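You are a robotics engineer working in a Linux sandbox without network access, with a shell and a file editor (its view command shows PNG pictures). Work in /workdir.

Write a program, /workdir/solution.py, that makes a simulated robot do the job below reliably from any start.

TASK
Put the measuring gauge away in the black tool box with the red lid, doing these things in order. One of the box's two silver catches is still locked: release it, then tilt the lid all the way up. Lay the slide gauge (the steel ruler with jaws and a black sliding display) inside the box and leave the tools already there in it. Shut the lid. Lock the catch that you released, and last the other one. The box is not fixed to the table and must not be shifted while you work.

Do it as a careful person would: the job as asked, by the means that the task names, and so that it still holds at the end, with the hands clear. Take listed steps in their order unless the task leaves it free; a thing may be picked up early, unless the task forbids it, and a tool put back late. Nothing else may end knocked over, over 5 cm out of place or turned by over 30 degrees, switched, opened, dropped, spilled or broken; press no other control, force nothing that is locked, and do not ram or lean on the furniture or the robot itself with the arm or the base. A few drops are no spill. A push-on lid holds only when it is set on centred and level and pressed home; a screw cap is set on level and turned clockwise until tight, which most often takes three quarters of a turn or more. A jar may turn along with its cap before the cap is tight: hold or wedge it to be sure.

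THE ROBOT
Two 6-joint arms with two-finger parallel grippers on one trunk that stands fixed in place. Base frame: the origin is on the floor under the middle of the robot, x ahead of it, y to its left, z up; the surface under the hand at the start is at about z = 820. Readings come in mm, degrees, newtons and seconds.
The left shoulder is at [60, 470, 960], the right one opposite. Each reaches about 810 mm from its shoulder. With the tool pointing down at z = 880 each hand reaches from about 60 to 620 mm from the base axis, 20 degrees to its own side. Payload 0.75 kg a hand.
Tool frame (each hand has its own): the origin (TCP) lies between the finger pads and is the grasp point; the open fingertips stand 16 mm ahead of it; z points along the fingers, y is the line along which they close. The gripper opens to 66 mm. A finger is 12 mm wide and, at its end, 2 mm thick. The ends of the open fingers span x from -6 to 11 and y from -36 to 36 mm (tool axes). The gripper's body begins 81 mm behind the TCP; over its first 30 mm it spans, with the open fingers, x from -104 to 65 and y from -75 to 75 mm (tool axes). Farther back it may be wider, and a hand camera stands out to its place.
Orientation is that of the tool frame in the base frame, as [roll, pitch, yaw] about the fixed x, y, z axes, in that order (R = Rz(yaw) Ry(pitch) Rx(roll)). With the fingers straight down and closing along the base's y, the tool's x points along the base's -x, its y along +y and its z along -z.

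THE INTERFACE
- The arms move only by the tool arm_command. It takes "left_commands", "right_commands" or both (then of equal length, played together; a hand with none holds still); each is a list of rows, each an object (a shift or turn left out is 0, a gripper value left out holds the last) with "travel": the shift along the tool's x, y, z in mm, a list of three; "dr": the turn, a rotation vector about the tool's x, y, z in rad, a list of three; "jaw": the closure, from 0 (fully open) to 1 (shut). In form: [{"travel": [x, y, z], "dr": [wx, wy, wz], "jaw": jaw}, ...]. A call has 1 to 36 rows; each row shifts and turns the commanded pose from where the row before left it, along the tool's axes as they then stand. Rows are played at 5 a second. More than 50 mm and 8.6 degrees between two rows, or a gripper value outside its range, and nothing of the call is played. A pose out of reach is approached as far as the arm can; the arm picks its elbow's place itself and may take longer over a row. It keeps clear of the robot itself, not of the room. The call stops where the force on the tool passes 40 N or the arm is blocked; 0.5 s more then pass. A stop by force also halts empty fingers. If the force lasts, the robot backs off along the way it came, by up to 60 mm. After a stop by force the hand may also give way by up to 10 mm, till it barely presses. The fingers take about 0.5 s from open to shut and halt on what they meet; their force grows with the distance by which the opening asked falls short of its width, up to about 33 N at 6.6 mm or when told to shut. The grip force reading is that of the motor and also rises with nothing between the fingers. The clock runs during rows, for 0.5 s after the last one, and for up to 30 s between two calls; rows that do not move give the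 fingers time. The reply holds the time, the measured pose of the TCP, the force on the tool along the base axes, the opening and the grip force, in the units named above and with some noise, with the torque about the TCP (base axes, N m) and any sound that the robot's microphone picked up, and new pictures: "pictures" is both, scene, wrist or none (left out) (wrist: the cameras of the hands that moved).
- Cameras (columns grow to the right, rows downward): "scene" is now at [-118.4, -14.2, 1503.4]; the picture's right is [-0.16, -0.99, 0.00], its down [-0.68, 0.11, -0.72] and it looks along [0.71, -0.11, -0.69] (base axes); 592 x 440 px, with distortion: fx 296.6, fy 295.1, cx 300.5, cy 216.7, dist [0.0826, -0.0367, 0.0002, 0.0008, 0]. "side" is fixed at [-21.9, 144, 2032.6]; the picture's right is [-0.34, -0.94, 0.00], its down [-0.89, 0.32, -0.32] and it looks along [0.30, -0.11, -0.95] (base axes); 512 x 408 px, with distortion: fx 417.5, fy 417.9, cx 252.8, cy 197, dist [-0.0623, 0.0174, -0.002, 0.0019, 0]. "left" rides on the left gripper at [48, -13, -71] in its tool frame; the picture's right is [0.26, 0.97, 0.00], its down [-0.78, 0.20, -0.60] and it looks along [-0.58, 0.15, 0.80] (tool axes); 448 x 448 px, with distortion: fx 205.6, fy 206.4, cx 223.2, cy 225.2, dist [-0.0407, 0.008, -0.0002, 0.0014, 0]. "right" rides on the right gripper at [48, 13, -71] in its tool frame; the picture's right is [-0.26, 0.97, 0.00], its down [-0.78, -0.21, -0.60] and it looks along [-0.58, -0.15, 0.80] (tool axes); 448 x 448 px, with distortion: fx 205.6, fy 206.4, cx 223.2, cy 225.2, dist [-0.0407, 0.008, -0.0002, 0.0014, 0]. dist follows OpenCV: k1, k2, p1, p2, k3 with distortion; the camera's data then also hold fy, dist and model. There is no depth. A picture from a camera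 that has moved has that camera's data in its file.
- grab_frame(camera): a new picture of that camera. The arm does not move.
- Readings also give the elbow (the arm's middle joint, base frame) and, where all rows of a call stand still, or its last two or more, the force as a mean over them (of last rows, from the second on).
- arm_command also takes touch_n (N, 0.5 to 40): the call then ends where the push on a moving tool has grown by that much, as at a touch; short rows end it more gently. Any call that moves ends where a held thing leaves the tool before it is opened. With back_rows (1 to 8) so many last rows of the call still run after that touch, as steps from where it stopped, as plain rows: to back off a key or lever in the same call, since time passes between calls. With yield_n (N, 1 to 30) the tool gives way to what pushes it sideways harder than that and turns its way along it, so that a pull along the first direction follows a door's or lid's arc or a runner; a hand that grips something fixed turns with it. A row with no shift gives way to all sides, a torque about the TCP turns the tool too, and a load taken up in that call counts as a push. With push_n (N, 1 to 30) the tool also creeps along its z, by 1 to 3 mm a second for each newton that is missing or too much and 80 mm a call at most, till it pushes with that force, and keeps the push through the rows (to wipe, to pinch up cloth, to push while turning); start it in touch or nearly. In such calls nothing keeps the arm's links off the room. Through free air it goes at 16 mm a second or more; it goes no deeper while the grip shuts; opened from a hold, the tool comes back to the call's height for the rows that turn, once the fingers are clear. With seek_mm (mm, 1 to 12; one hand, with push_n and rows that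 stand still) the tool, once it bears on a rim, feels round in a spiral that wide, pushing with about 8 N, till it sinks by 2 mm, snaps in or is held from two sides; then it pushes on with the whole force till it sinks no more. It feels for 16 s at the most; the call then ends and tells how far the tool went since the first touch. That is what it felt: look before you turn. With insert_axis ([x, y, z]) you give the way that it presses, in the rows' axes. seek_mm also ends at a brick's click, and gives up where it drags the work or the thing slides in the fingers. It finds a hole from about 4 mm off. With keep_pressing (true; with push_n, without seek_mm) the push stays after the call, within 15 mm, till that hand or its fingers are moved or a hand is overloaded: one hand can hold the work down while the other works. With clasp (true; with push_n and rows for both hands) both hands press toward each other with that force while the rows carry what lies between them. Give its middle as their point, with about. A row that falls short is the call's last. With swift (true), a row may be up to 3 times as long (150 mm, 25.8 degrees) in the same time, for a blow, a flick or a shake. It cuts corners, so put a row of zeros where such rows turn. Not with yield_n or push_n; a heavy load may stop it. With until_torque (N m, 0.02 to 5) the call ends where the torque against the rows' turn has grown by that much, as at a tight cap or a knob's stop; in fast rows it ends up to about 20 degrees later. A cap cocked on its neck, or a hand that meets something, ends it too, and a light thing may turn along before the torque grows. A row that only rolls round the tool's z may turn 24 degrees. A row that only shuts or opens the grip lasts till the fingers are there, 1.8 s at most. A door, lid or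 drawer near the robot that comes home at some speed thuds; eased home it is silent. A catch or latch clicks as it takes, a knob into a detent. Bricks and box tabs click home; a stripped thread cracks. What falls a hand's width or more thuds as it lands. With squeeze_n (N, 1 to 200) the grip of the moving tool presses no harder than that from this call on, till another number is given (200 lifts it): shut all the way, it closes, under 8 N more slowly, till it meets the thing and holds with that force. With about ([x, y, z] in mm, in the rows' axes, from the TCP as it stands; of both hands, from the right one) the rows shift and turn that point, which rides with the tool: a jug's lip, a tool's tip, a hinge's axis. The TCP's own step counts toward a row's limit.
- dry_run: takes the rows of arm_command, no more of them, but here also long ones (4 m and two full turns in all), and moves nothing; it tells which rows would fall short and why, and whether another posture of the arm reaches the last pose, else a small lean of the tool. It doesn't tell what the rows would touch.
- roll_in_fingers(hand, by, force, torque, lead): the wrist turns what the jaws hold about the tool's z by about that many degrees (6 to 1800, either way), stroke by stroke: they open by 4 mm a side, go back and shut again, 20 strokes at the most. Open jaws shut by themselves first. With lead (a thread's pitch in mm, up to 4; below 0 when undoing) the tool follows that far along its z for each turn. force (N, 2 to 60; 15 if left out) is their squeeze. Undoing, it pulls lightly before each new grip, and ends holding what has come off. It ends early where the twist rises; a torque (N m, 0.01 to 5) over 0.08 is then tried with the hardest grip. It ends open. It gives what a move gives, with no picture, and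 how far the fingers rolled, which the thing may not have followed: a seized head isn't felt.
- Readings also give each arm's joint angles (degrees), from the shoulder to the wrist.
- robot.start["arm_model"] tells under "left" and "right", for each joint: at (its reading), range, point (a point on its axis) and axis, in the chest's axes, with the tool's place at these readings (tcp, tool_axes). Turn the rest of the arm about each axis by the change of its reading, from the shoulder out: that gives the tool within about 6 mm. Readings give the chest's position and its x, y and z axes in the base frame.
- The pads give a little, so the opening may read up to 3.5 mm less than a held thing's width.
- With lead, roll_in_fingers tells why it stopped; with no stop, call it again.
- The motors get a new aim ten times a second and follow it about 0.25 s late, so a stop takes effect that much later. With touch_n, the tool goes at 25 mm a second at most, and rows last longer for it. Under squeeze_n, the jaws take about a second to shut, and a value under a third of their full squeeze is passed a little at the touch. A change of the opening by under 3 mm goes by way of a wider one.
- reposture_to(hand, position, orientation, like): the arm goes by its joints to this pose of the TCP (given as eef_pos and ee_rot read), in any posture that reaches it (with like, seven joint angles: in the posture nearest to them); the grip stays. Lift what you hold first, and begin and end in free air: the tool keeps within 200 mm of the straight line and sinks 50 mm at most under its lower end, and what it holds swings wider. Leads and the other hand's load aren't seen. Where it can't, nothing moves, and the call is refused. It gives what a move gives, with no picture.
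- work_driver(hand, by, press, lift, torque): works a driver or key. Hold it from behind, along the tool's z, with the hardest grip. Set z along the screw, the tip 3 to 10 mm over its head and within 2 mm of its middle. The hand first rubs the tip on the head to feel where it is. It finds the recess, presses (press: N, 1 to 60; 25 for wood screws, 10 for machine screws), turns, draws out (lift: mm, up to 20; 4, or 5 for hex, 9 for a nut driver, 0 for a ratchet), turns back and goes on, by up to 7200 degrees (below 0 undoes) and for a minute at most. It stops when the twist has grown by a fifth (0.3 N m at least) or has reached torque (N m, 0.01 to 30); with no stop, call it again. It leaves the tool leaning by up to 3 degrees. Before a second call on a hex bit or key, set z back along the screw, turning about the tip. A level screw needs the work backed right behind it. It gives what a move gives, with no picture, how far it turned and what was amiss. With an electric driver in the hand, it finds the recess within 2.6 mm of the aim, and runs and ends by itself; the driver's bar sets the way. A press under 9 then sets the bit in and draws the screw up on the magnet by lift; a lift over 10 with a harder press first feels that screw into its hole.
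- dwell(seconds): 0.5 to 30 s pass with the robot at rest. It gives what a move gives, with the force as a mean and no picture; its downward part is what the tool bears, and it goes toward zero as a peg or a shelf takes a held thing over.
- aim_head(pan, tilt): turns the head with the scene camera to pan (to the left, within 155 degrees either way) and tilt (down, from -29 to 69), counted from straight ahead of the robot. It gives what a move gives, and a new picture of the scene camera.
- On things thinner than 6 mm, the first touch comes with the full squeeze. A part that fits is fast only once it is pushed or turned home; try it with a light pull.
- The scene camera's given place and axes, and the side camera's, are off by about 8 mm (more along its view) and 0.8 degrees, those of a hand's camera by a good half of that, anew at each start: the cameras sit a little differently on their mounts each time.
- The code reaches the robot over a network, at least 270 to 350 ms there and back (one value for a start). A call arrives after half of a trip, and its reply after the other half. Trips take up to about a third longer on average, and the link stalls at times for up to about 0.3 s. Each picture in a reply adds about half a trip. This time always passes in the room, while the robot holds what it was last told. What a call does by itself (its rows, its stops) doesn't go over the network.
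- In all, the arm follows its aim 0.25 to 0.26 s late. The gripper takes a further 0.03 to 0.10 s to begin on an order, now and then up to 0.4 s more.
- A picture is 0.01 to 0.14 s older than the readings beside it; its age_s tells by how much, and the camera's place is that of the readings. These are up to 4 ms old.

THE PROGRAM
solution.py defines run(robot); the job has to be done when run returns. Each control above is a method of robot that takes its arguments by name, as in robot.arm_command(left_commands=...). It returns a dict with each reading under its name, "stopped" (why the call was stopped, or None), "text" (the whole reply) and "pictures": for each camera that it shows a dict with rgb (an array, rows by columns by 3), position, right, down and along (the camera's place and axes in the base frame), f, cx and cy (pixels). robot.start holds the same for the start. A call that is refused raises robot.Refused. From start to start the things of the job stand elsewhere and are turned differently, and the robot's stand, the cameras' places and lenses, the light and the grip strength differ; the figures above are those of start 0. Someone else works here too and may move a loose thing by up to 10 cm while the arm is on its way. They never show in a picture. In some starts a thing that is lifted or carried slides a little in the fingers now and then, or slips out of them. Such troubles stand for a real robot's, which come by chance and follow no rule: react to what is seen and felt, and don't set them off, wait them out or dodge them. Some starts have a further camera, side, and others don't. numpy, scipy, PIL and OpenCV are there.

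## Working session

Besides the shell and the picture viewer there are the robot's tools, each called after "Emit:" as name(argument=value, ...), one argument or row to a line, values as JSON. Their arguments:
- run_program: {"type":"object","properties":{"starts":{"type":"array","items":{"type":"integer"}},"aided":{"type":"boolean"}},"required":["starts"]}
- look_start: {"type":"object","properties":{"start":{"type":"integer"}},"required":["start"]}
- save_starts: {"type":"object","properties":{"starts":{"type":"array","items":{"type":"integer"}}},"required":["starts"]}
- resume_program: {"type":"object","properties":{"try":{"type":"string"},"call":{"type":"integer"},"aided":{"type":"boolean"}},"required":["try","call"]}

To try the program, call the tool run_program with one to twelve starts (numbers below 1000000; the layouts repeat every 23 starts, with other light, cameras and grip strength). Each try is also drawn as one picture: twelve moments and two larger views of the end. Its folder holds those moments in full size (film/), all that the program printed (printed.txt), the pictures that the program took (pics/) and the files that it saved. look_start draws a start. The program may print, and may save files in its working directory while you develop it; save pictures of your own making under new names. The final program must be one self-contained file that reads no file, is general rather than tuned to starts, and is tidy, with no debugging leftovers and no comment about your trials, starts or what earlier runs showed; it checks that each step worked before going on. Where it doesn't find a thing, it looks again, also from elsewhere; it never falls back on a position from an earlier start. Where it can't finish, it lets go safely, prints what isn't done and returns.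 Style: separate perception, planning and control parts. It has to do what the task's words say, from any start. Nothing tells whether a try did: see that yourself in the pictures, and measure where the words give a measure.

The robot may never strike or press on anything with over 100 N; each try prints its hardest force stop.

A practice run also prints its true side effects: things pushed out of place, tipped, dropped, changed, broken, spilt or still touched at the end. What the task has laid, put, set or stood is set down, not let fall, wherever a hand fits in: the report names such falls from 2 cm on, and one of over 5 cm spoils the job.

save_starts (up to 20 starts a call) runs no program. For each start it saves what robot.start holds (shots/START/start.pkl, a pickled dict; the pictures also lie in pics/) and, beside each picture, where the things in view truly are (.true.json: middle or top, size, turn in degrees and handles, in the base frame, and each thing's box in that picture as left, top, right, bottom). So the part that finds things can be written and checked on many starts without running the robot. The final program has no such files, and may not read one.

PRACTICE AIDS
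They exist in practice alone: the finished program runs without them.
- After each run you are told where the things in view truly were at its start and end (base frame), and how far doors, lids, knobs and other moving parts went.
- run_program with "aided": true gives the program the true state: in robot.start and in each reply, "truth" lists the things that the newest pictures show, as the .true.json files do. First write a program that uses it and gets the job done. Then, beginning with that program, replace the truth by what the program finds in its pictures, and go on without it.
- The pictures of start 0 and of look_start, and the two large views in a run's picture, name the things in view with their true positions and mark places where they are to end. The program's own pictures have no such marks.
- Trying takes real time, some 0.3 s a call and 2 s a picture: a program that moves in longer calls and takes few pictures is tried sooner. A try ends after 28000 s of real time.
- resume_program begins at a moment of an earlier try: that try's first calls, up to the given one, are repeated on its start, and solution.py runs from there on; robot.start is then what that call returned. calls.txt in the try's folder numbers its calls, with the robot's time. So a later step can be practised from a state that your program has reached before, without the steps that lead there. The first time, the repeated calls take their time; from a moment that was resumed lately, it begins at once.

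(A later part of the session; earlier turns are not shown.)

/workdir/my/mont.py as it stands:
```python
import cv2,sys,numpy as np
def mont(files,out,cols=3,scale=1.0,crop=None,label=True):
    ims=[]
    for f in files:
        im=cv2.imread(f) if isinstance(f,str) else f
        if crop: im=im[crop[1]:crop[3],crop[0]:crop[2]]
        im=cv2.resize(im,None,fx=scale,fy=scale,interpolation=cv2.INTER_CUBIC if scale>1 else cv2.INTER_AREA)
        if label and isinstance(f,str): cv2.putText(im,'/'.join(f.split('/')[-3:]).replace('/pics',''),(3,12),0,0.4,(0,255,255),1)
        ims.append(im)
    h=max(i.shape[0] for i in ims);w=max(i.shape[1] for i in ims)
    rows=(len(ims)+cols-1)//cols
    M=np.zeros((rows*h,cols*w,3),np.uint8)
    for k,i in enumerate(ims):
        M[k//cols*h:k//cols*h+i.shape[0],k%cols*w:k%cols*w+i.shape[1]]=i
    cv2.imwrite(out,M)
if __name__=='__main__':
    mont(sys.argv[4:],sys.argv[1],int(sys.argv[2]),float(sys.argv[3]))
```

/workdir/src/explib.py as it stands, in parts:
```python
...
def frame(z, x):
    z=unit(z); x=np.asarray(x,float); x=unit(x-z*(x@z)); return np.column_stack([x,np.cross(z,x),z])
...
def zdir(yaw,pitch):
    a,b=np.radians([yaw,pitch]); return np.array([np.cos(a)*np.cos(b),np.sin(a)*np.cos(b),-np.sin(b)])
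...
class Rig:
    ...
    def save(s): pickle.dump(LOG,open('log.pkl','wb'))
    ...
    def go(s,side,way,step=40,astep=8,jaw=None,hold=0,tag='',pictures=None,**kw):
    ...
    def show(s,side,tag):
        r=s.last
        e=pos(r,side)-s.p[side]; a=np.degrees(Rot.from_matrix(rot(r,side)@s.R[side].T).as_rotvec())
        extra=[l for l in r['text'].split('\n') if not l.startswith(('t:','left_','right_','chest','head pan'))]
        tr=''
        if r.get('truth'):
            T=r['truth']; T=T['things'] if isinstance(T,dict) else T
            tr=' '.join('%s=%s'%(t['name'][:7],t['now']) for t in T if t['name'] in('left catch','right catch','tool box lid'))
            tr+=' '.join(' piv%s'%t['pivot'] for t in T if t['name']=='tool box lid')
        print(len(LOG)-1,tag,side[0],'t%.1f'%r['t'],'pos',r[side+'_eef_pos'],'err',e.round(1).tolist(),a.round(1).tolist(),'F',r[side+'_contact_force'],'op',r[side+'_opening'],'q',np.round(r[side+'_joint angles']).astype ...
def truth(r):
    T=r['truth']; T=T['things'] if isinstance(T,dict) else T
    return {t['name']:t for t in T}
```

View /workdir/my/a.png

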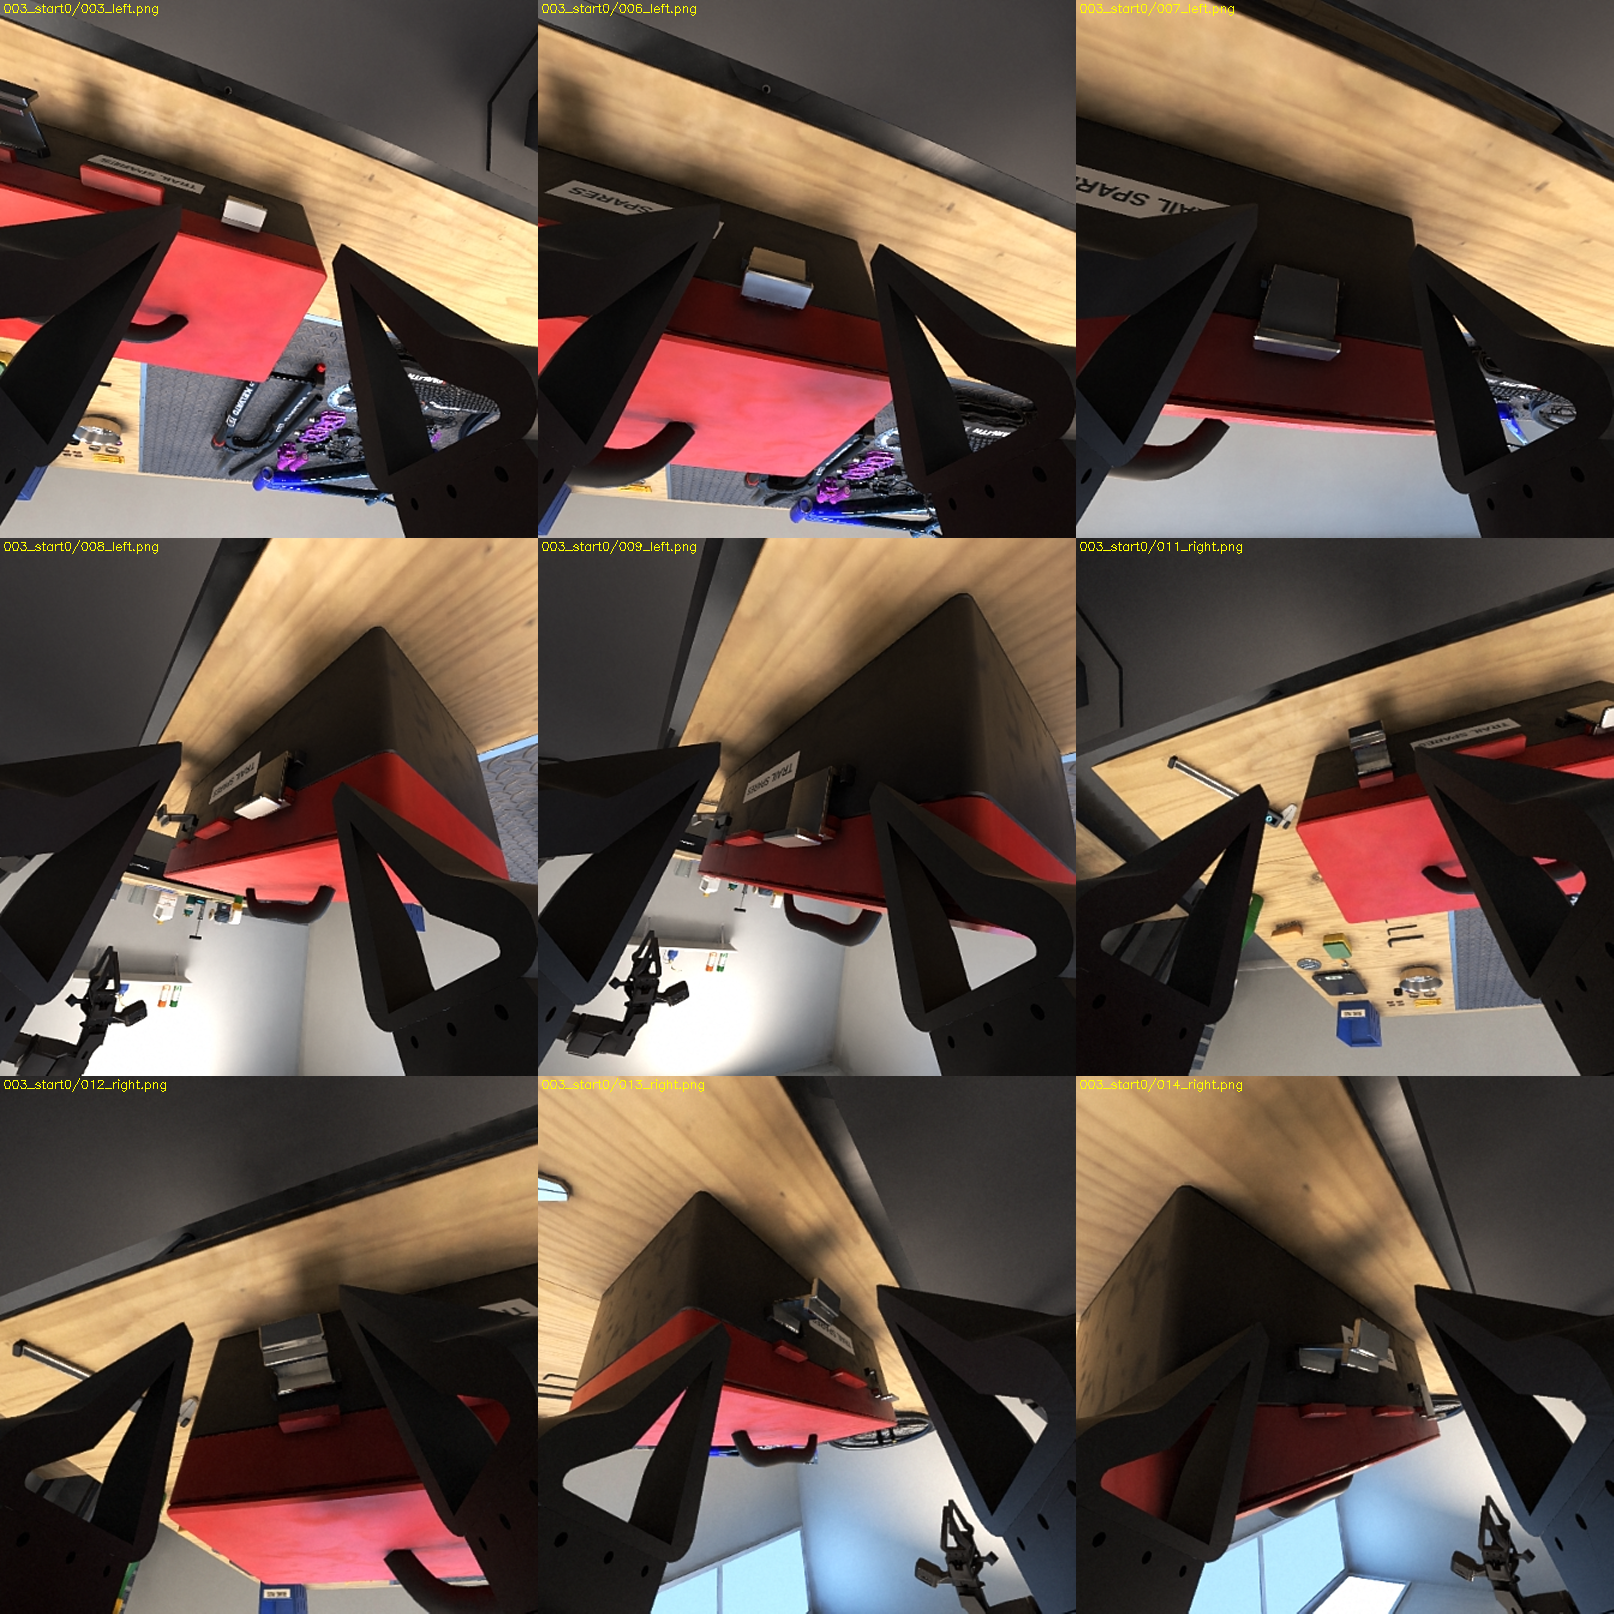

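View /workdir/my/b.png

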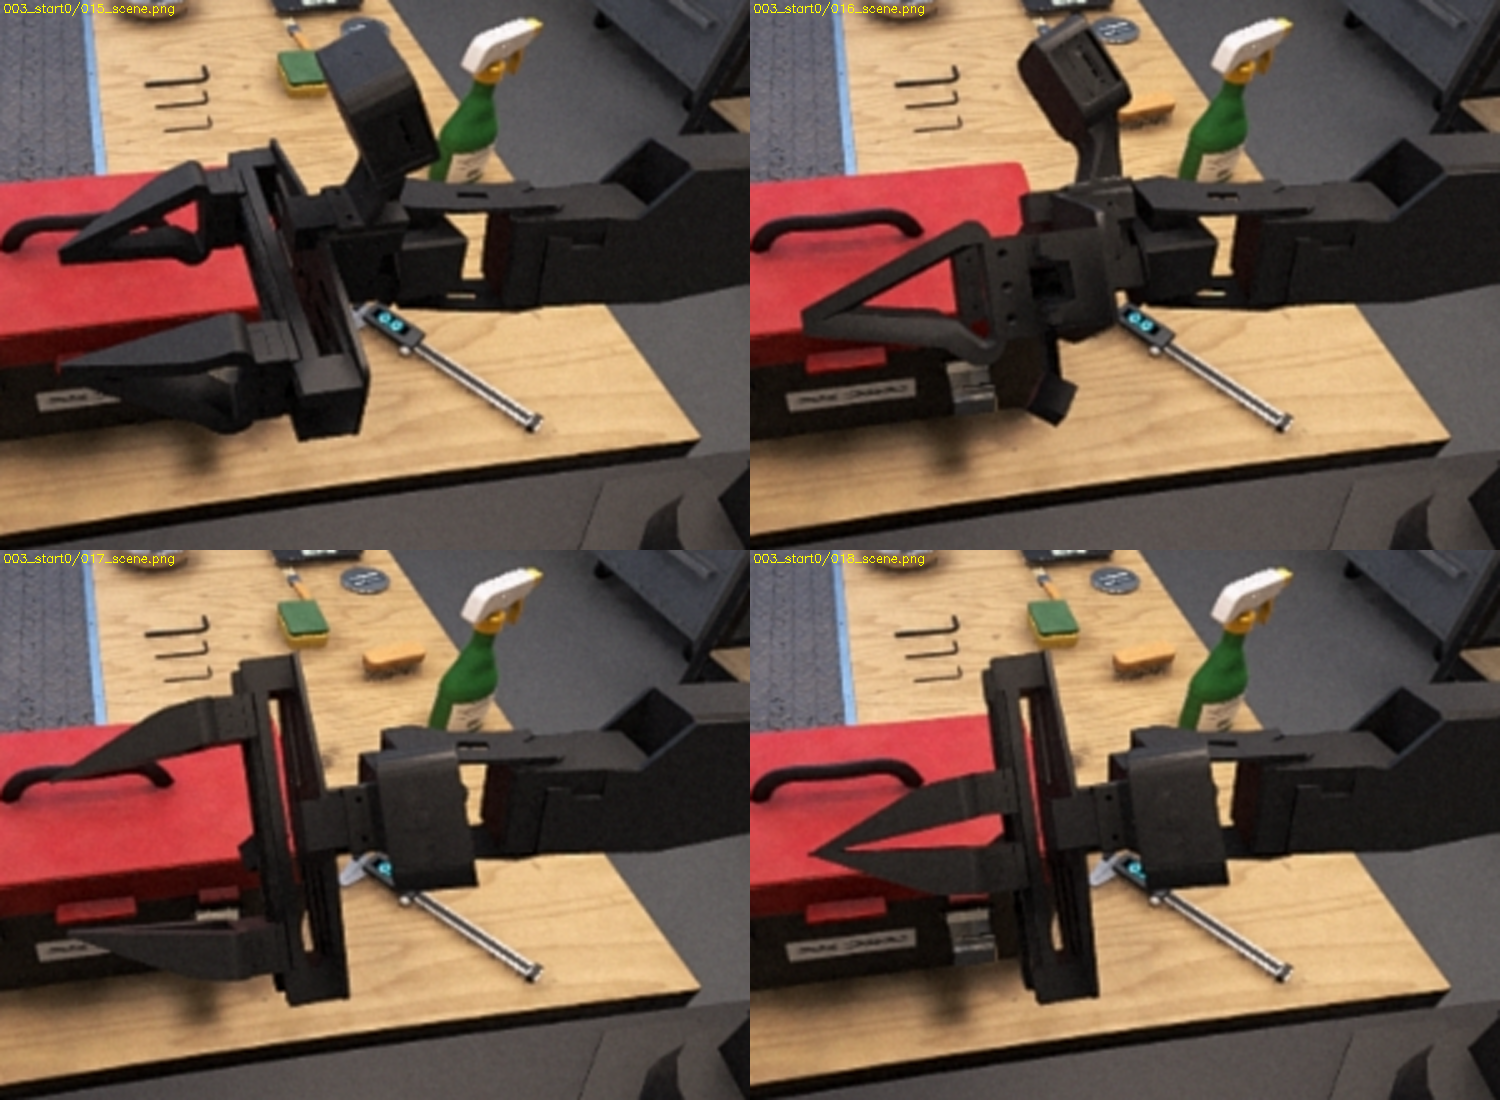

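```bash
cd /workdir; cat > my/zoom.py <<'E'
import cv2,numpy as np
def zoom(f,x0,y0,w,h,s,gamma=0.6,grid=10):
    im=cv2.imread(f) if isinstance(f,str) else f
    im=im[y0:y0+h,x0:x0+w]
    im=(255*(im/255.)**gamma).astype(np.uint8)
    im=cv2.resize(im,None,fx=s,fy=s,interpolation=cv2.INTER_CUBIC)
    if grid:
        for x in range((x0//grid+1)*grid,x0+w,grid):
            X=int((x-x0+.5)*s); cv2.line(im,(X,0),(X,6),(0,255,0),1)
            if x%(2*grid)==0: cv2.putText(im,str(x),(X-10,18),0,.35,(0,255,0),1)
            for y in range((y0//grid+1)*grid,y0+h,grid): im[int((y-y0+.5)*s),X]=(0,255,0)
        for y in range((y0//grid+1)*grid,y0+h,grid):
            Y=int((y-y0+.5)*s); cv2.line(im,(0,Y),(6,Y),(0,255,0),1)
            if y%(2*grid)==0: cv2.putText(im,str(y),(8,Y+4),0,.35,(0,255,0),1)
    return im
E
python3 -c "
import sys;sys.path.insert(0,'my')
from mont import *;from zoom import *
P='runs/003_start0/pics/'
mont([zoom(P+'009_left.png',170,175,110,110,6),zoom(P+'014_right.png',170,185,110,110,6),zoom(P+'013_right.png',170,150,110,110,6),zoom(P+'012_right.png',130,190,110,110,6)],'my/a.png',2)"
```

```text
(no output)
```

View /workdir/my/a.png

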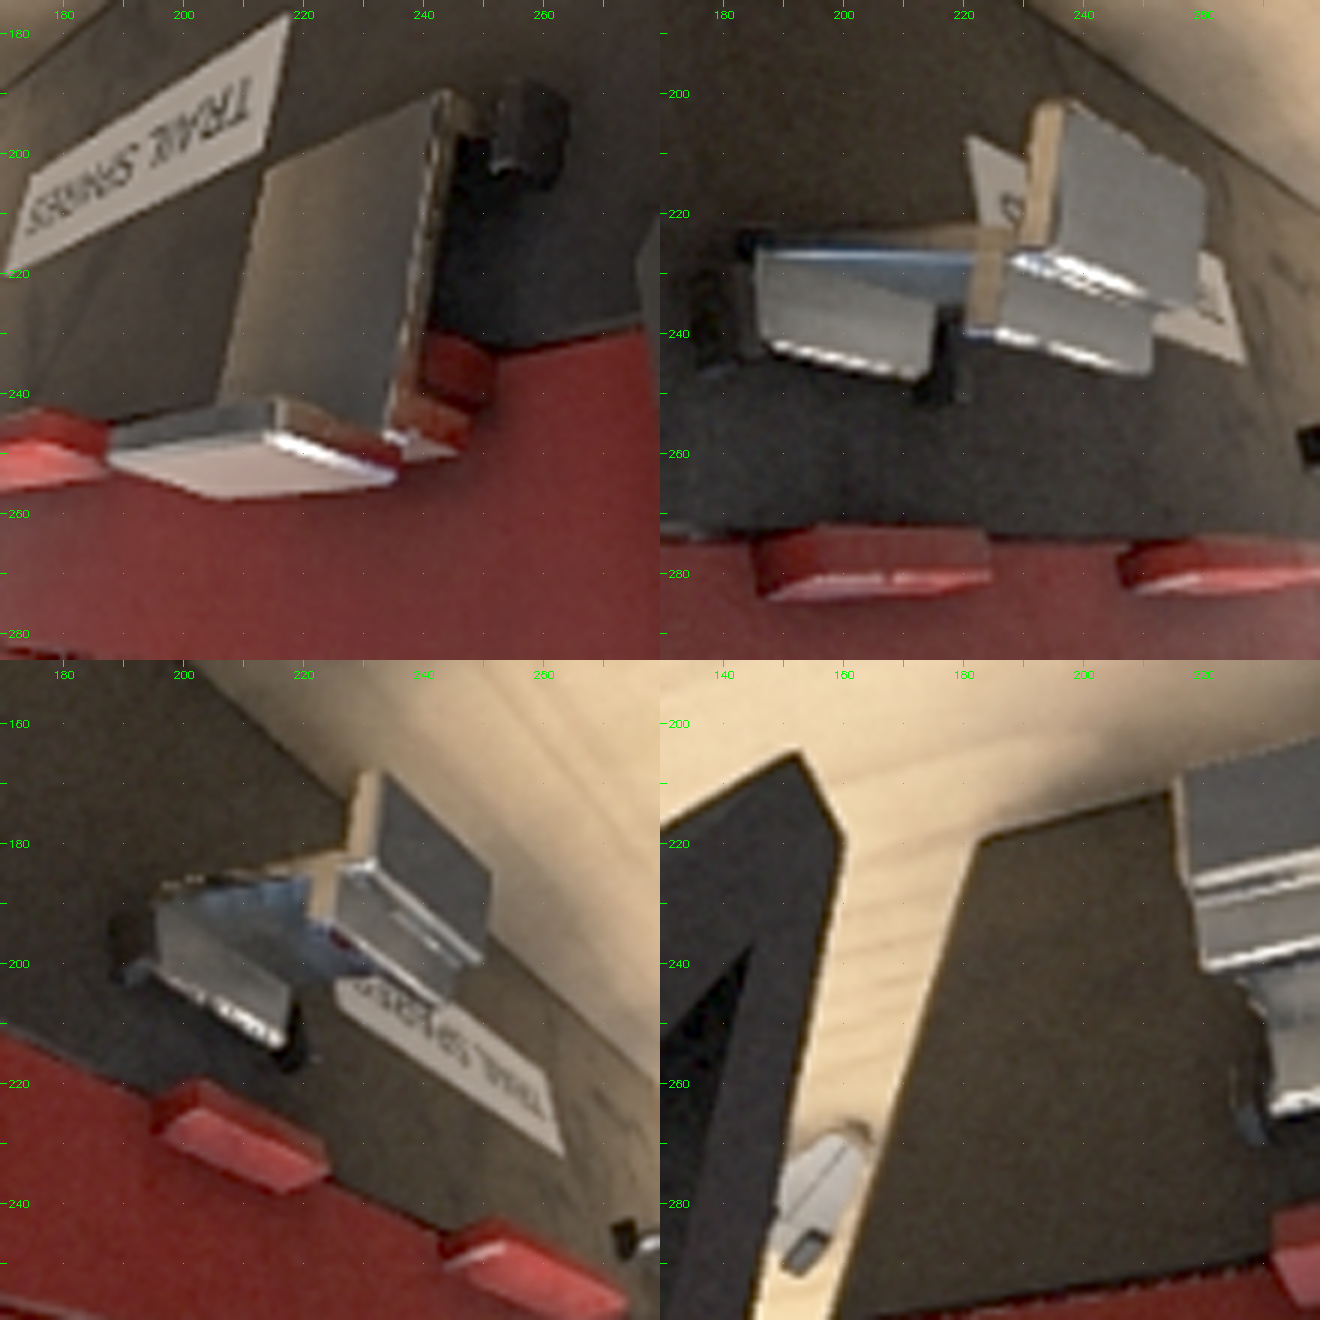

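```bash
cd /workdir; cat > my/fit0.py <<'E'
import numpy as np, cv2, pickle, json, sys
from scipy.spatial.transform import Rotation as Rot
from scipy.optimize import least_squares
from scipy.ndimage import map_coordinates
def rv(v): return Rot.from_rotvec(v).as_matrix()
class Cam:
    def __init__(s,pic):
        s.rgb=pic['rgb']; s.p=np.array(pic['position'],float)
        u,_,v=np.linalg.svd(np.column_stack([pic['right'],pic['down'],pic['along']])); s.R=u@v
        s.f=np.array([pic['f'],pic.get('fy',pic['f'])]); s.c=np.array([pic['cx'],pic['cy']]); s.k=np.array(pic.get('dist',np.zeros(5)))
    def proj(s,X,p=None,R=None):
        p=s.p if p is None else p; R=s.R if R is None else R
        Y=(np.asarray(X,float)-p)@R; z=np.maximum(Y[...,2],1e-3); x=Y[...,0]/z; y=Y[...,1]/z
        r2=np.minimum(x*x+y*y,4); k1,k2,p1,p2,k3=s.k; g=1+r2*(k1+r2*(k2+r2*k3))
        return np.stack([x*g+2*p1*x*y+p2*(r2+2*x*x),y*g+p1*(r2+2*y*y)+2*p2*x*y],-1)*s.f+s.c
    def ray(s,uv):
        K=np.array([[s.f[0],0,s.c[0]],[0,s.f[1],s.c[1]],[0,0,1]])
        n=cv2.undistortPoints(np.asarray(uv,float).reshape(-1,1,2),K,s.k).reshape(-1,2)
        return np.c_[n,np.ones(len(n))]@s.R.T
def cub(x0,x1,y0,y1,z0,z1):
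    E=[]
    for y in(y0,y1):
        for z in(z0,z1): E.append([(x0,y,z),(x1,y,z)])
    for x in(x0,x1):
        for z in(z0,z1): E.append([(x,y0,z),(x,y1,z)])
        for y in(y0,y1): E.append([(x,y,z0),(x,y,z1)])
    return np.array(E,float)
def draw(c,E,o,s=3,gamma=.6,col=(0,255,0),im=None):
    if im is None: im=cv2.resize((255*(c.rgb[...,::-1]/255.)**gamma).astype(np.uint8),None,fx=s,fy=s,interpolation=cv2.INTER_CUBIC)
    for a,b in E:
        X=o+a+np.linspace(0,1,30)[:,None]*(b-a)
        Y=(X-c.p)@c.R; X=X[Y[:,2]>.5*np.hypot(Y[:,0],Y[:,1])]
        if len(X)>1: cv2.polylines(im,[np.round(((c.proj(X)+.5)*s-.5)*16).astype(np.int32)],False,col,1,cv2.LINE_AA,4)
    return im
E
python3 - <<'E'
import sys;sys.path.insert(0,'my')
from fit0 import *;from mont import *;from zoom import *
L=pickle.load(open('runs/003_start0/log.pkl','rb'))
E=np.concatenate([cub(-100,100,-200,200,0,120),cub(-100,100,-200,200,120,160)])
ims=[]
for i,k in[(3,'left'),(6,'left'),(8,'left'),(11,'right'),(12,'right'),(13,'right')]:
    c=Cam(L[i]['r']['pictures'][k]); ims.append(draw(c,E,np.array([390,20,820]),1))
    r=L[i]['r']; R=Rot.from_euler('xyz',r[k+'_ee_rot'],degrees=True).as_matrix(); print(k,(R.T@(c.p-r[k+'_eef_pos'])).round(1),(R.T@c.R).round(3).ravel())
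mont(ims,'my/a.png',3)
for s in range(6):
    r=pickle.load(open(f'shots/{s}/start.pkl','rb'))
    for k in('left','right'):
        c=Cam(r['pictures'][k]);R=Rot.from_euler('xyz',r[k+'_ee_rot'],degrees=True).as_matrix(); print(s,k,(R.T@(c.p-r[k+'_eef_pos'])).round(1),(R.T@c.R).round(2).ravel(),c.f,c.c,c.rgb.shape,r[k+'_eef_pos'])
    c=Cam(r['pictures']['scene']); print(c.p,c.f,c.rgb.shape,r['head pan, tilt'])
E
```

```text
left [ 46.9 -12.  -71.2] [ 0.255 -0.776 -0.578  0.967  0.204  0.152 -0.    -0.597  0.802]
left [ 46.8 -11.8 -70.9] [ 0.254 -0.776 -0.578  0.967  0.203  0.152 -0.    -0.597  0.802]
left [ 48.  -11.5 -71.2] [ 0.254 -0.776 -0.577  0.967  0.204  0.152 -0.    -0.596  0.803]
right [ 48.2  12.5 -70.1] [-0.259 -0.775 -0.577  0.966 -0.208 -0.153 -0.001 -0.597  0.802]
right [ 48.1  12.5 -70.1] [-0.258 -0.776 -0.576  0.966 -0.207 -0.154  0.    -0.596  0.803]
right [ 48.6  12.9 -70.5] [-0.257 -0.775 -0.577  0.966 -0.206 -0.155  0.001 -0.597  0.802]
0 left [ 46.9 -11.7 -71. ] [ 0.25 -0.78 -0.58  0.97  0.2   0.15 -0.   -0.6   0.8 ] [205.6 206.4] [223.2 225.2] (448, 448, 3) [300.5, 470.4, 1158.1]
0 right [ 47.9  12.5 -70.2] [-0.26 -0.78 -0.58  0.97 -0.21 -0.15 -0.   -0.6   0.8 ] [205.6 206.4] [223.2 225.2] (448, 448, 3) [300.6, -469.9, 1158.5]
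[-118.4  -14.2 1503.4] [296.6 295.1] (440, 592, 3) [-9.1, 43.9]
1 left [ 48.8 -10.9 -71.1] [ 0.26 -0.77 -0.58  0.97  0.2   0.15 -0.   -0.6   0.8 ] [205.6 206.4] [223.2 225.2] (448, 448, 3) [300.4, 470.6, 1158.2]
1 right [ 48.   12.5 -70.2] [-0.26 -0.78 -0.58  0.97 -0.21 -0.15 -0.   -0.6   0.8 ] [205.6 206.4] [223.2 225.2] (448, 448, 3) [300.8, -470.3, 1157.7]
[-115.1  -17.  1510.5] [244.9 243.7] (440, 592, 3) [-10.5, 39.4]
2 left [ 49.8 -10.9 -71.3] [ 0.26 -0.78 -0.58  0.97  0.2   0.15 -0.   -0.6   0.8 ] [205.6 206.4] [223.2 225.2] (448, 448, 3) [300.4, 469.8, 1158.0]
2 right [ 47.8  12.9 -69.8] [-0.26 -0.78 -0.58  0.97 -0.21 -0.15 -0.   -0.6   0.8 ] [205.6 206.4] [223.2 225.2] (448, 448, 3) [300.3, -470.0, 1158.5]
[-112.1   -9.6 1514.6] [239.8 238.6] (440, 592, 3) [-5.8, 36.9]
3 left [ 47.  -10.6 -71.3] [ 0.26 -0.78 -0.58  0.97  0.21  0.15 -0.   -0.6   0.8 ] [205.6 206.4] [223.2 225.2] (448, 448, 3) [300.2, 470.0, 1157.7]
3 right [ 47.7  12.6 -69.8] [-0.26 -0.78 -0.58  0.97 -0.21 -0.15 -0.   -0.6   0.8 ] [205.6 206.4] [223.2 225.2] (448, 448, 3) [300.4, -470.4, 1158.5]
[-120.7  -27.2 1504.6] [282.5 281.1] (440, 592, 3) [-17.5, 43.1]
4 left [ 45.6 -12.6 -71.2] [ 0.26 -0.78 -0.58  0.97  0.21  0.15  0.   -0.6   0.8 ] [205.6 206.4] [223.2 225.2] (448, 448, 3) [300.1, 470.4, 1158.1]
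4 right [ 48.1  12.6 -69.9] [-0.26 -0.78 -0.58  0.97 -0.21 -0.15 -0.   -0.6   0.8 ] [205.6 206.4] [223.2 225.2] (448, 448, 3) [300.4, -470.7, 1158.5]
[-110.7   -7.1 1517.8] [242.9 241.7] (440, 592, 3) [-4.2, 35.0]
5 left [ 47.5 -10.4 -70.8] [ 0.26 -0.78 -0.58  0.97  0.21  0.15  0.   -0.6   0.8 ] [205.6 206.4] [223.2 225.2] (448, 448, 3) [300.6, 470.3, 1158.3]
5 right [ 47.9  12.5 -69.9] [-0.26 -0.78 -0.58  0.97 -0.2  -0.15  0.   -0.6   0.8 ] [205.6 206.4] [223.2 225.2] (448, 448, 3) [300.4, -470.2, 1157.9]
[-123.1  -12.1 1495.5] [246.5 245.3] (440, 592, 3) [-8.2, 49.0]
```

View /workdir/my/a.png

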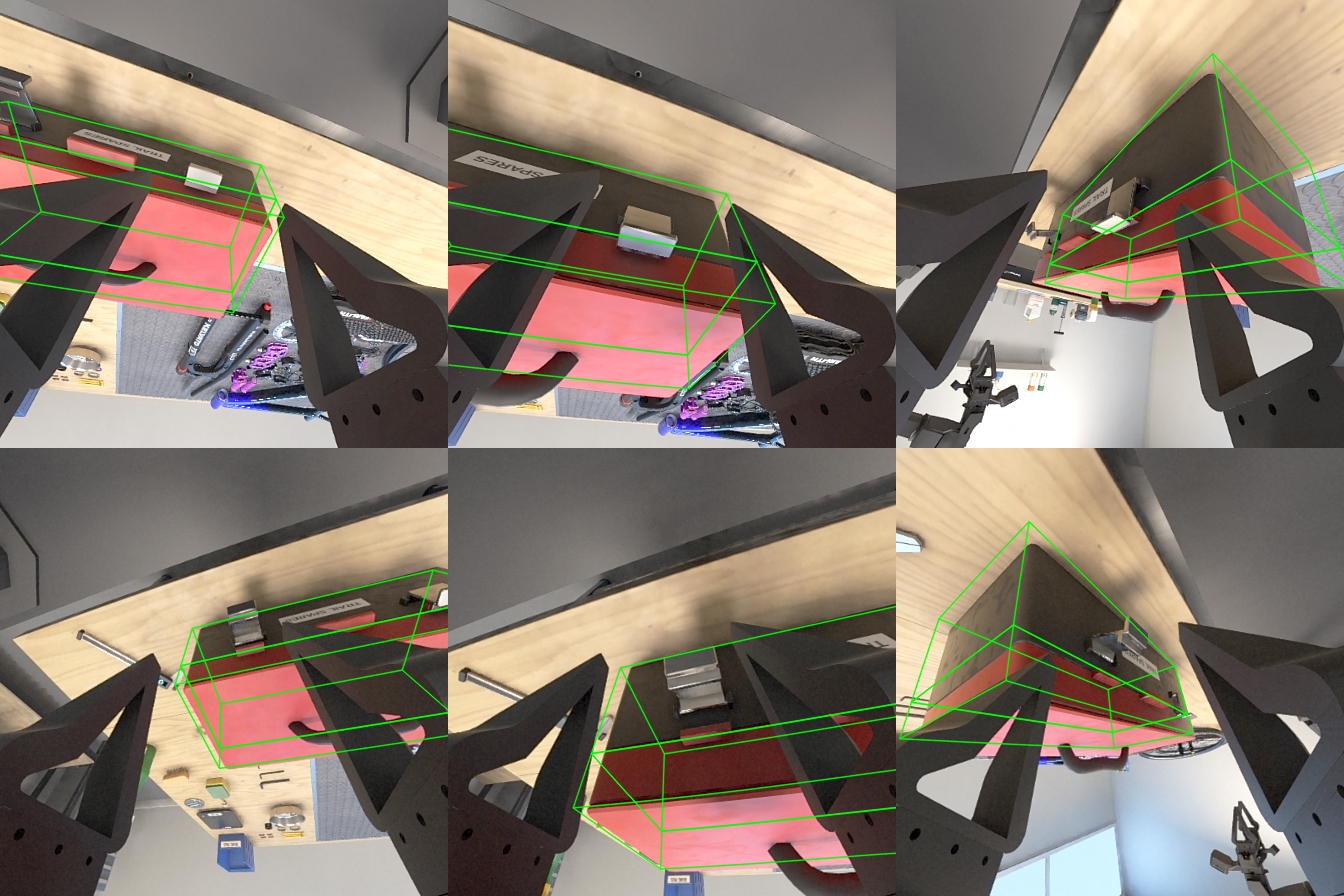

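```bash
cd /workdir; python3 - <<'E'
import sys;sys.path.insert(0,'my')
from fit0 import *;from mont import *;from zoom import *
ims=[]
for k in('left','right'):
  for s in range(6):
    r=pickle.load(open(f'shots/{s}/start.pkl','rb'))
    c=Cam(r['pictures'][k]);R=Rot.from_euler('xyz',r[k+'_ee_rot'],degrees=True).as_matrix()
    E=np.array([[(-6,33,16),(6,33,16)],[(-6,-33,16),(6,-33,16)]],float)@R.T
    im=draw(c,E,np.array(r[k+'_eef_pos']),2)
    ims.append(im[300:560,220:680])
mont(ims,'my/a.png',3)
E
```

```text
(no output)
```

View /workdir/my/a.png

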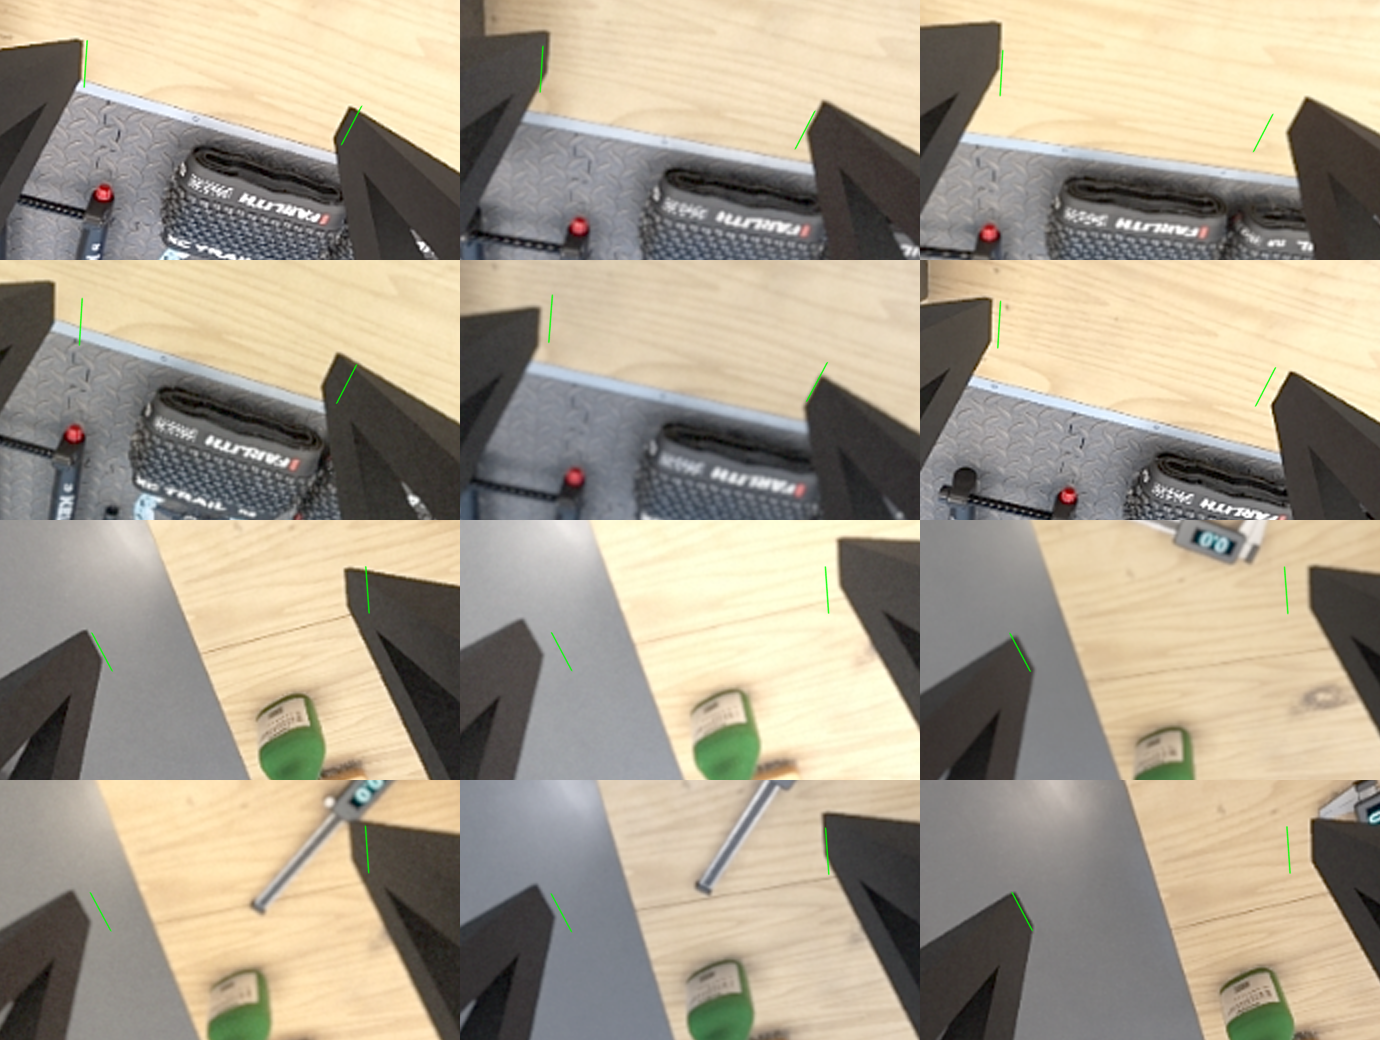

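```bash
cd /workdir; sed -i "s/if not l.startswith(('t:','left_','right_','chest','head pan'))/if not l.startswith(('t:','left_','right_','chest','head pan','left joints','right joints'))/" src/explib.py
cat > src/e2.py <<'E'
def run(robot):
    g=Rig(robot)
    try:
        T=truth(robot.start); o=np.array(T['tool box lid']['pivot'])-[102,0,120]
        D=frame([0,0,-1],[-1,0,0])
        for k,s in(('left',1),('right',-1)):
            g.go(k,[([480,s*470,1300],frame(zdir(-15*s,20),[0,0,-1]))],hold=2,tag='wall',pictures='wrist')
            for j in(.3,.6,1): g.go(k,[(None,None)],jaw=j,hold=3,tag='wall',pictures='wrist')
            g.go(k,[([300,s*470,1160],D)],jaw=0,tag='home')
            g.go(k,[(o+[-130,s*200,330],frame([0,0,-1],[-1,s*.8,0]))],hold=2,tag='box',pictures='wrist')
            g.go(k,[(o+[-170,s*60,260],D)],hold=2,tag='box',pictures='wrist')
            g.go(k,[(o+[-170,s*110,170],frame(zdir(0,70),[-1,0,0]))],hold=2,tag='box',pictures='wrist')
            g.go(k,[(o+[-150,0,170],frame(zdir(0,70),[-1,0,0]))],hold=2,tag='box',pictures='wrist')
            g.go(k,[(o+[-190,s*50,140],frame(zdir(-45*s,30),[0,0,1]) if 0 else frame(zdir(-45*s,50),[0,0,-1]))],hold=2,tag='box',pictures='wrist')
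            g.go(k,[(o+[-170,s*260,180],frame(zdir(-45*s,60),[0,0,-1]))],hold=2,tag='box',pictures='wrist')
            g.go(k,[(o+[0,s*270,240],frame(zdir(-90*s,80),[0,0,-1]))],hold=2,tag='box',pictures='wrist')
            g.go(k,[([300,s*470,1160],D)],jaw=0,tag='home')
    finally: g.save()
E
cat src/explib.py src/e2.py > solution.py
```

```text
(no output)
```

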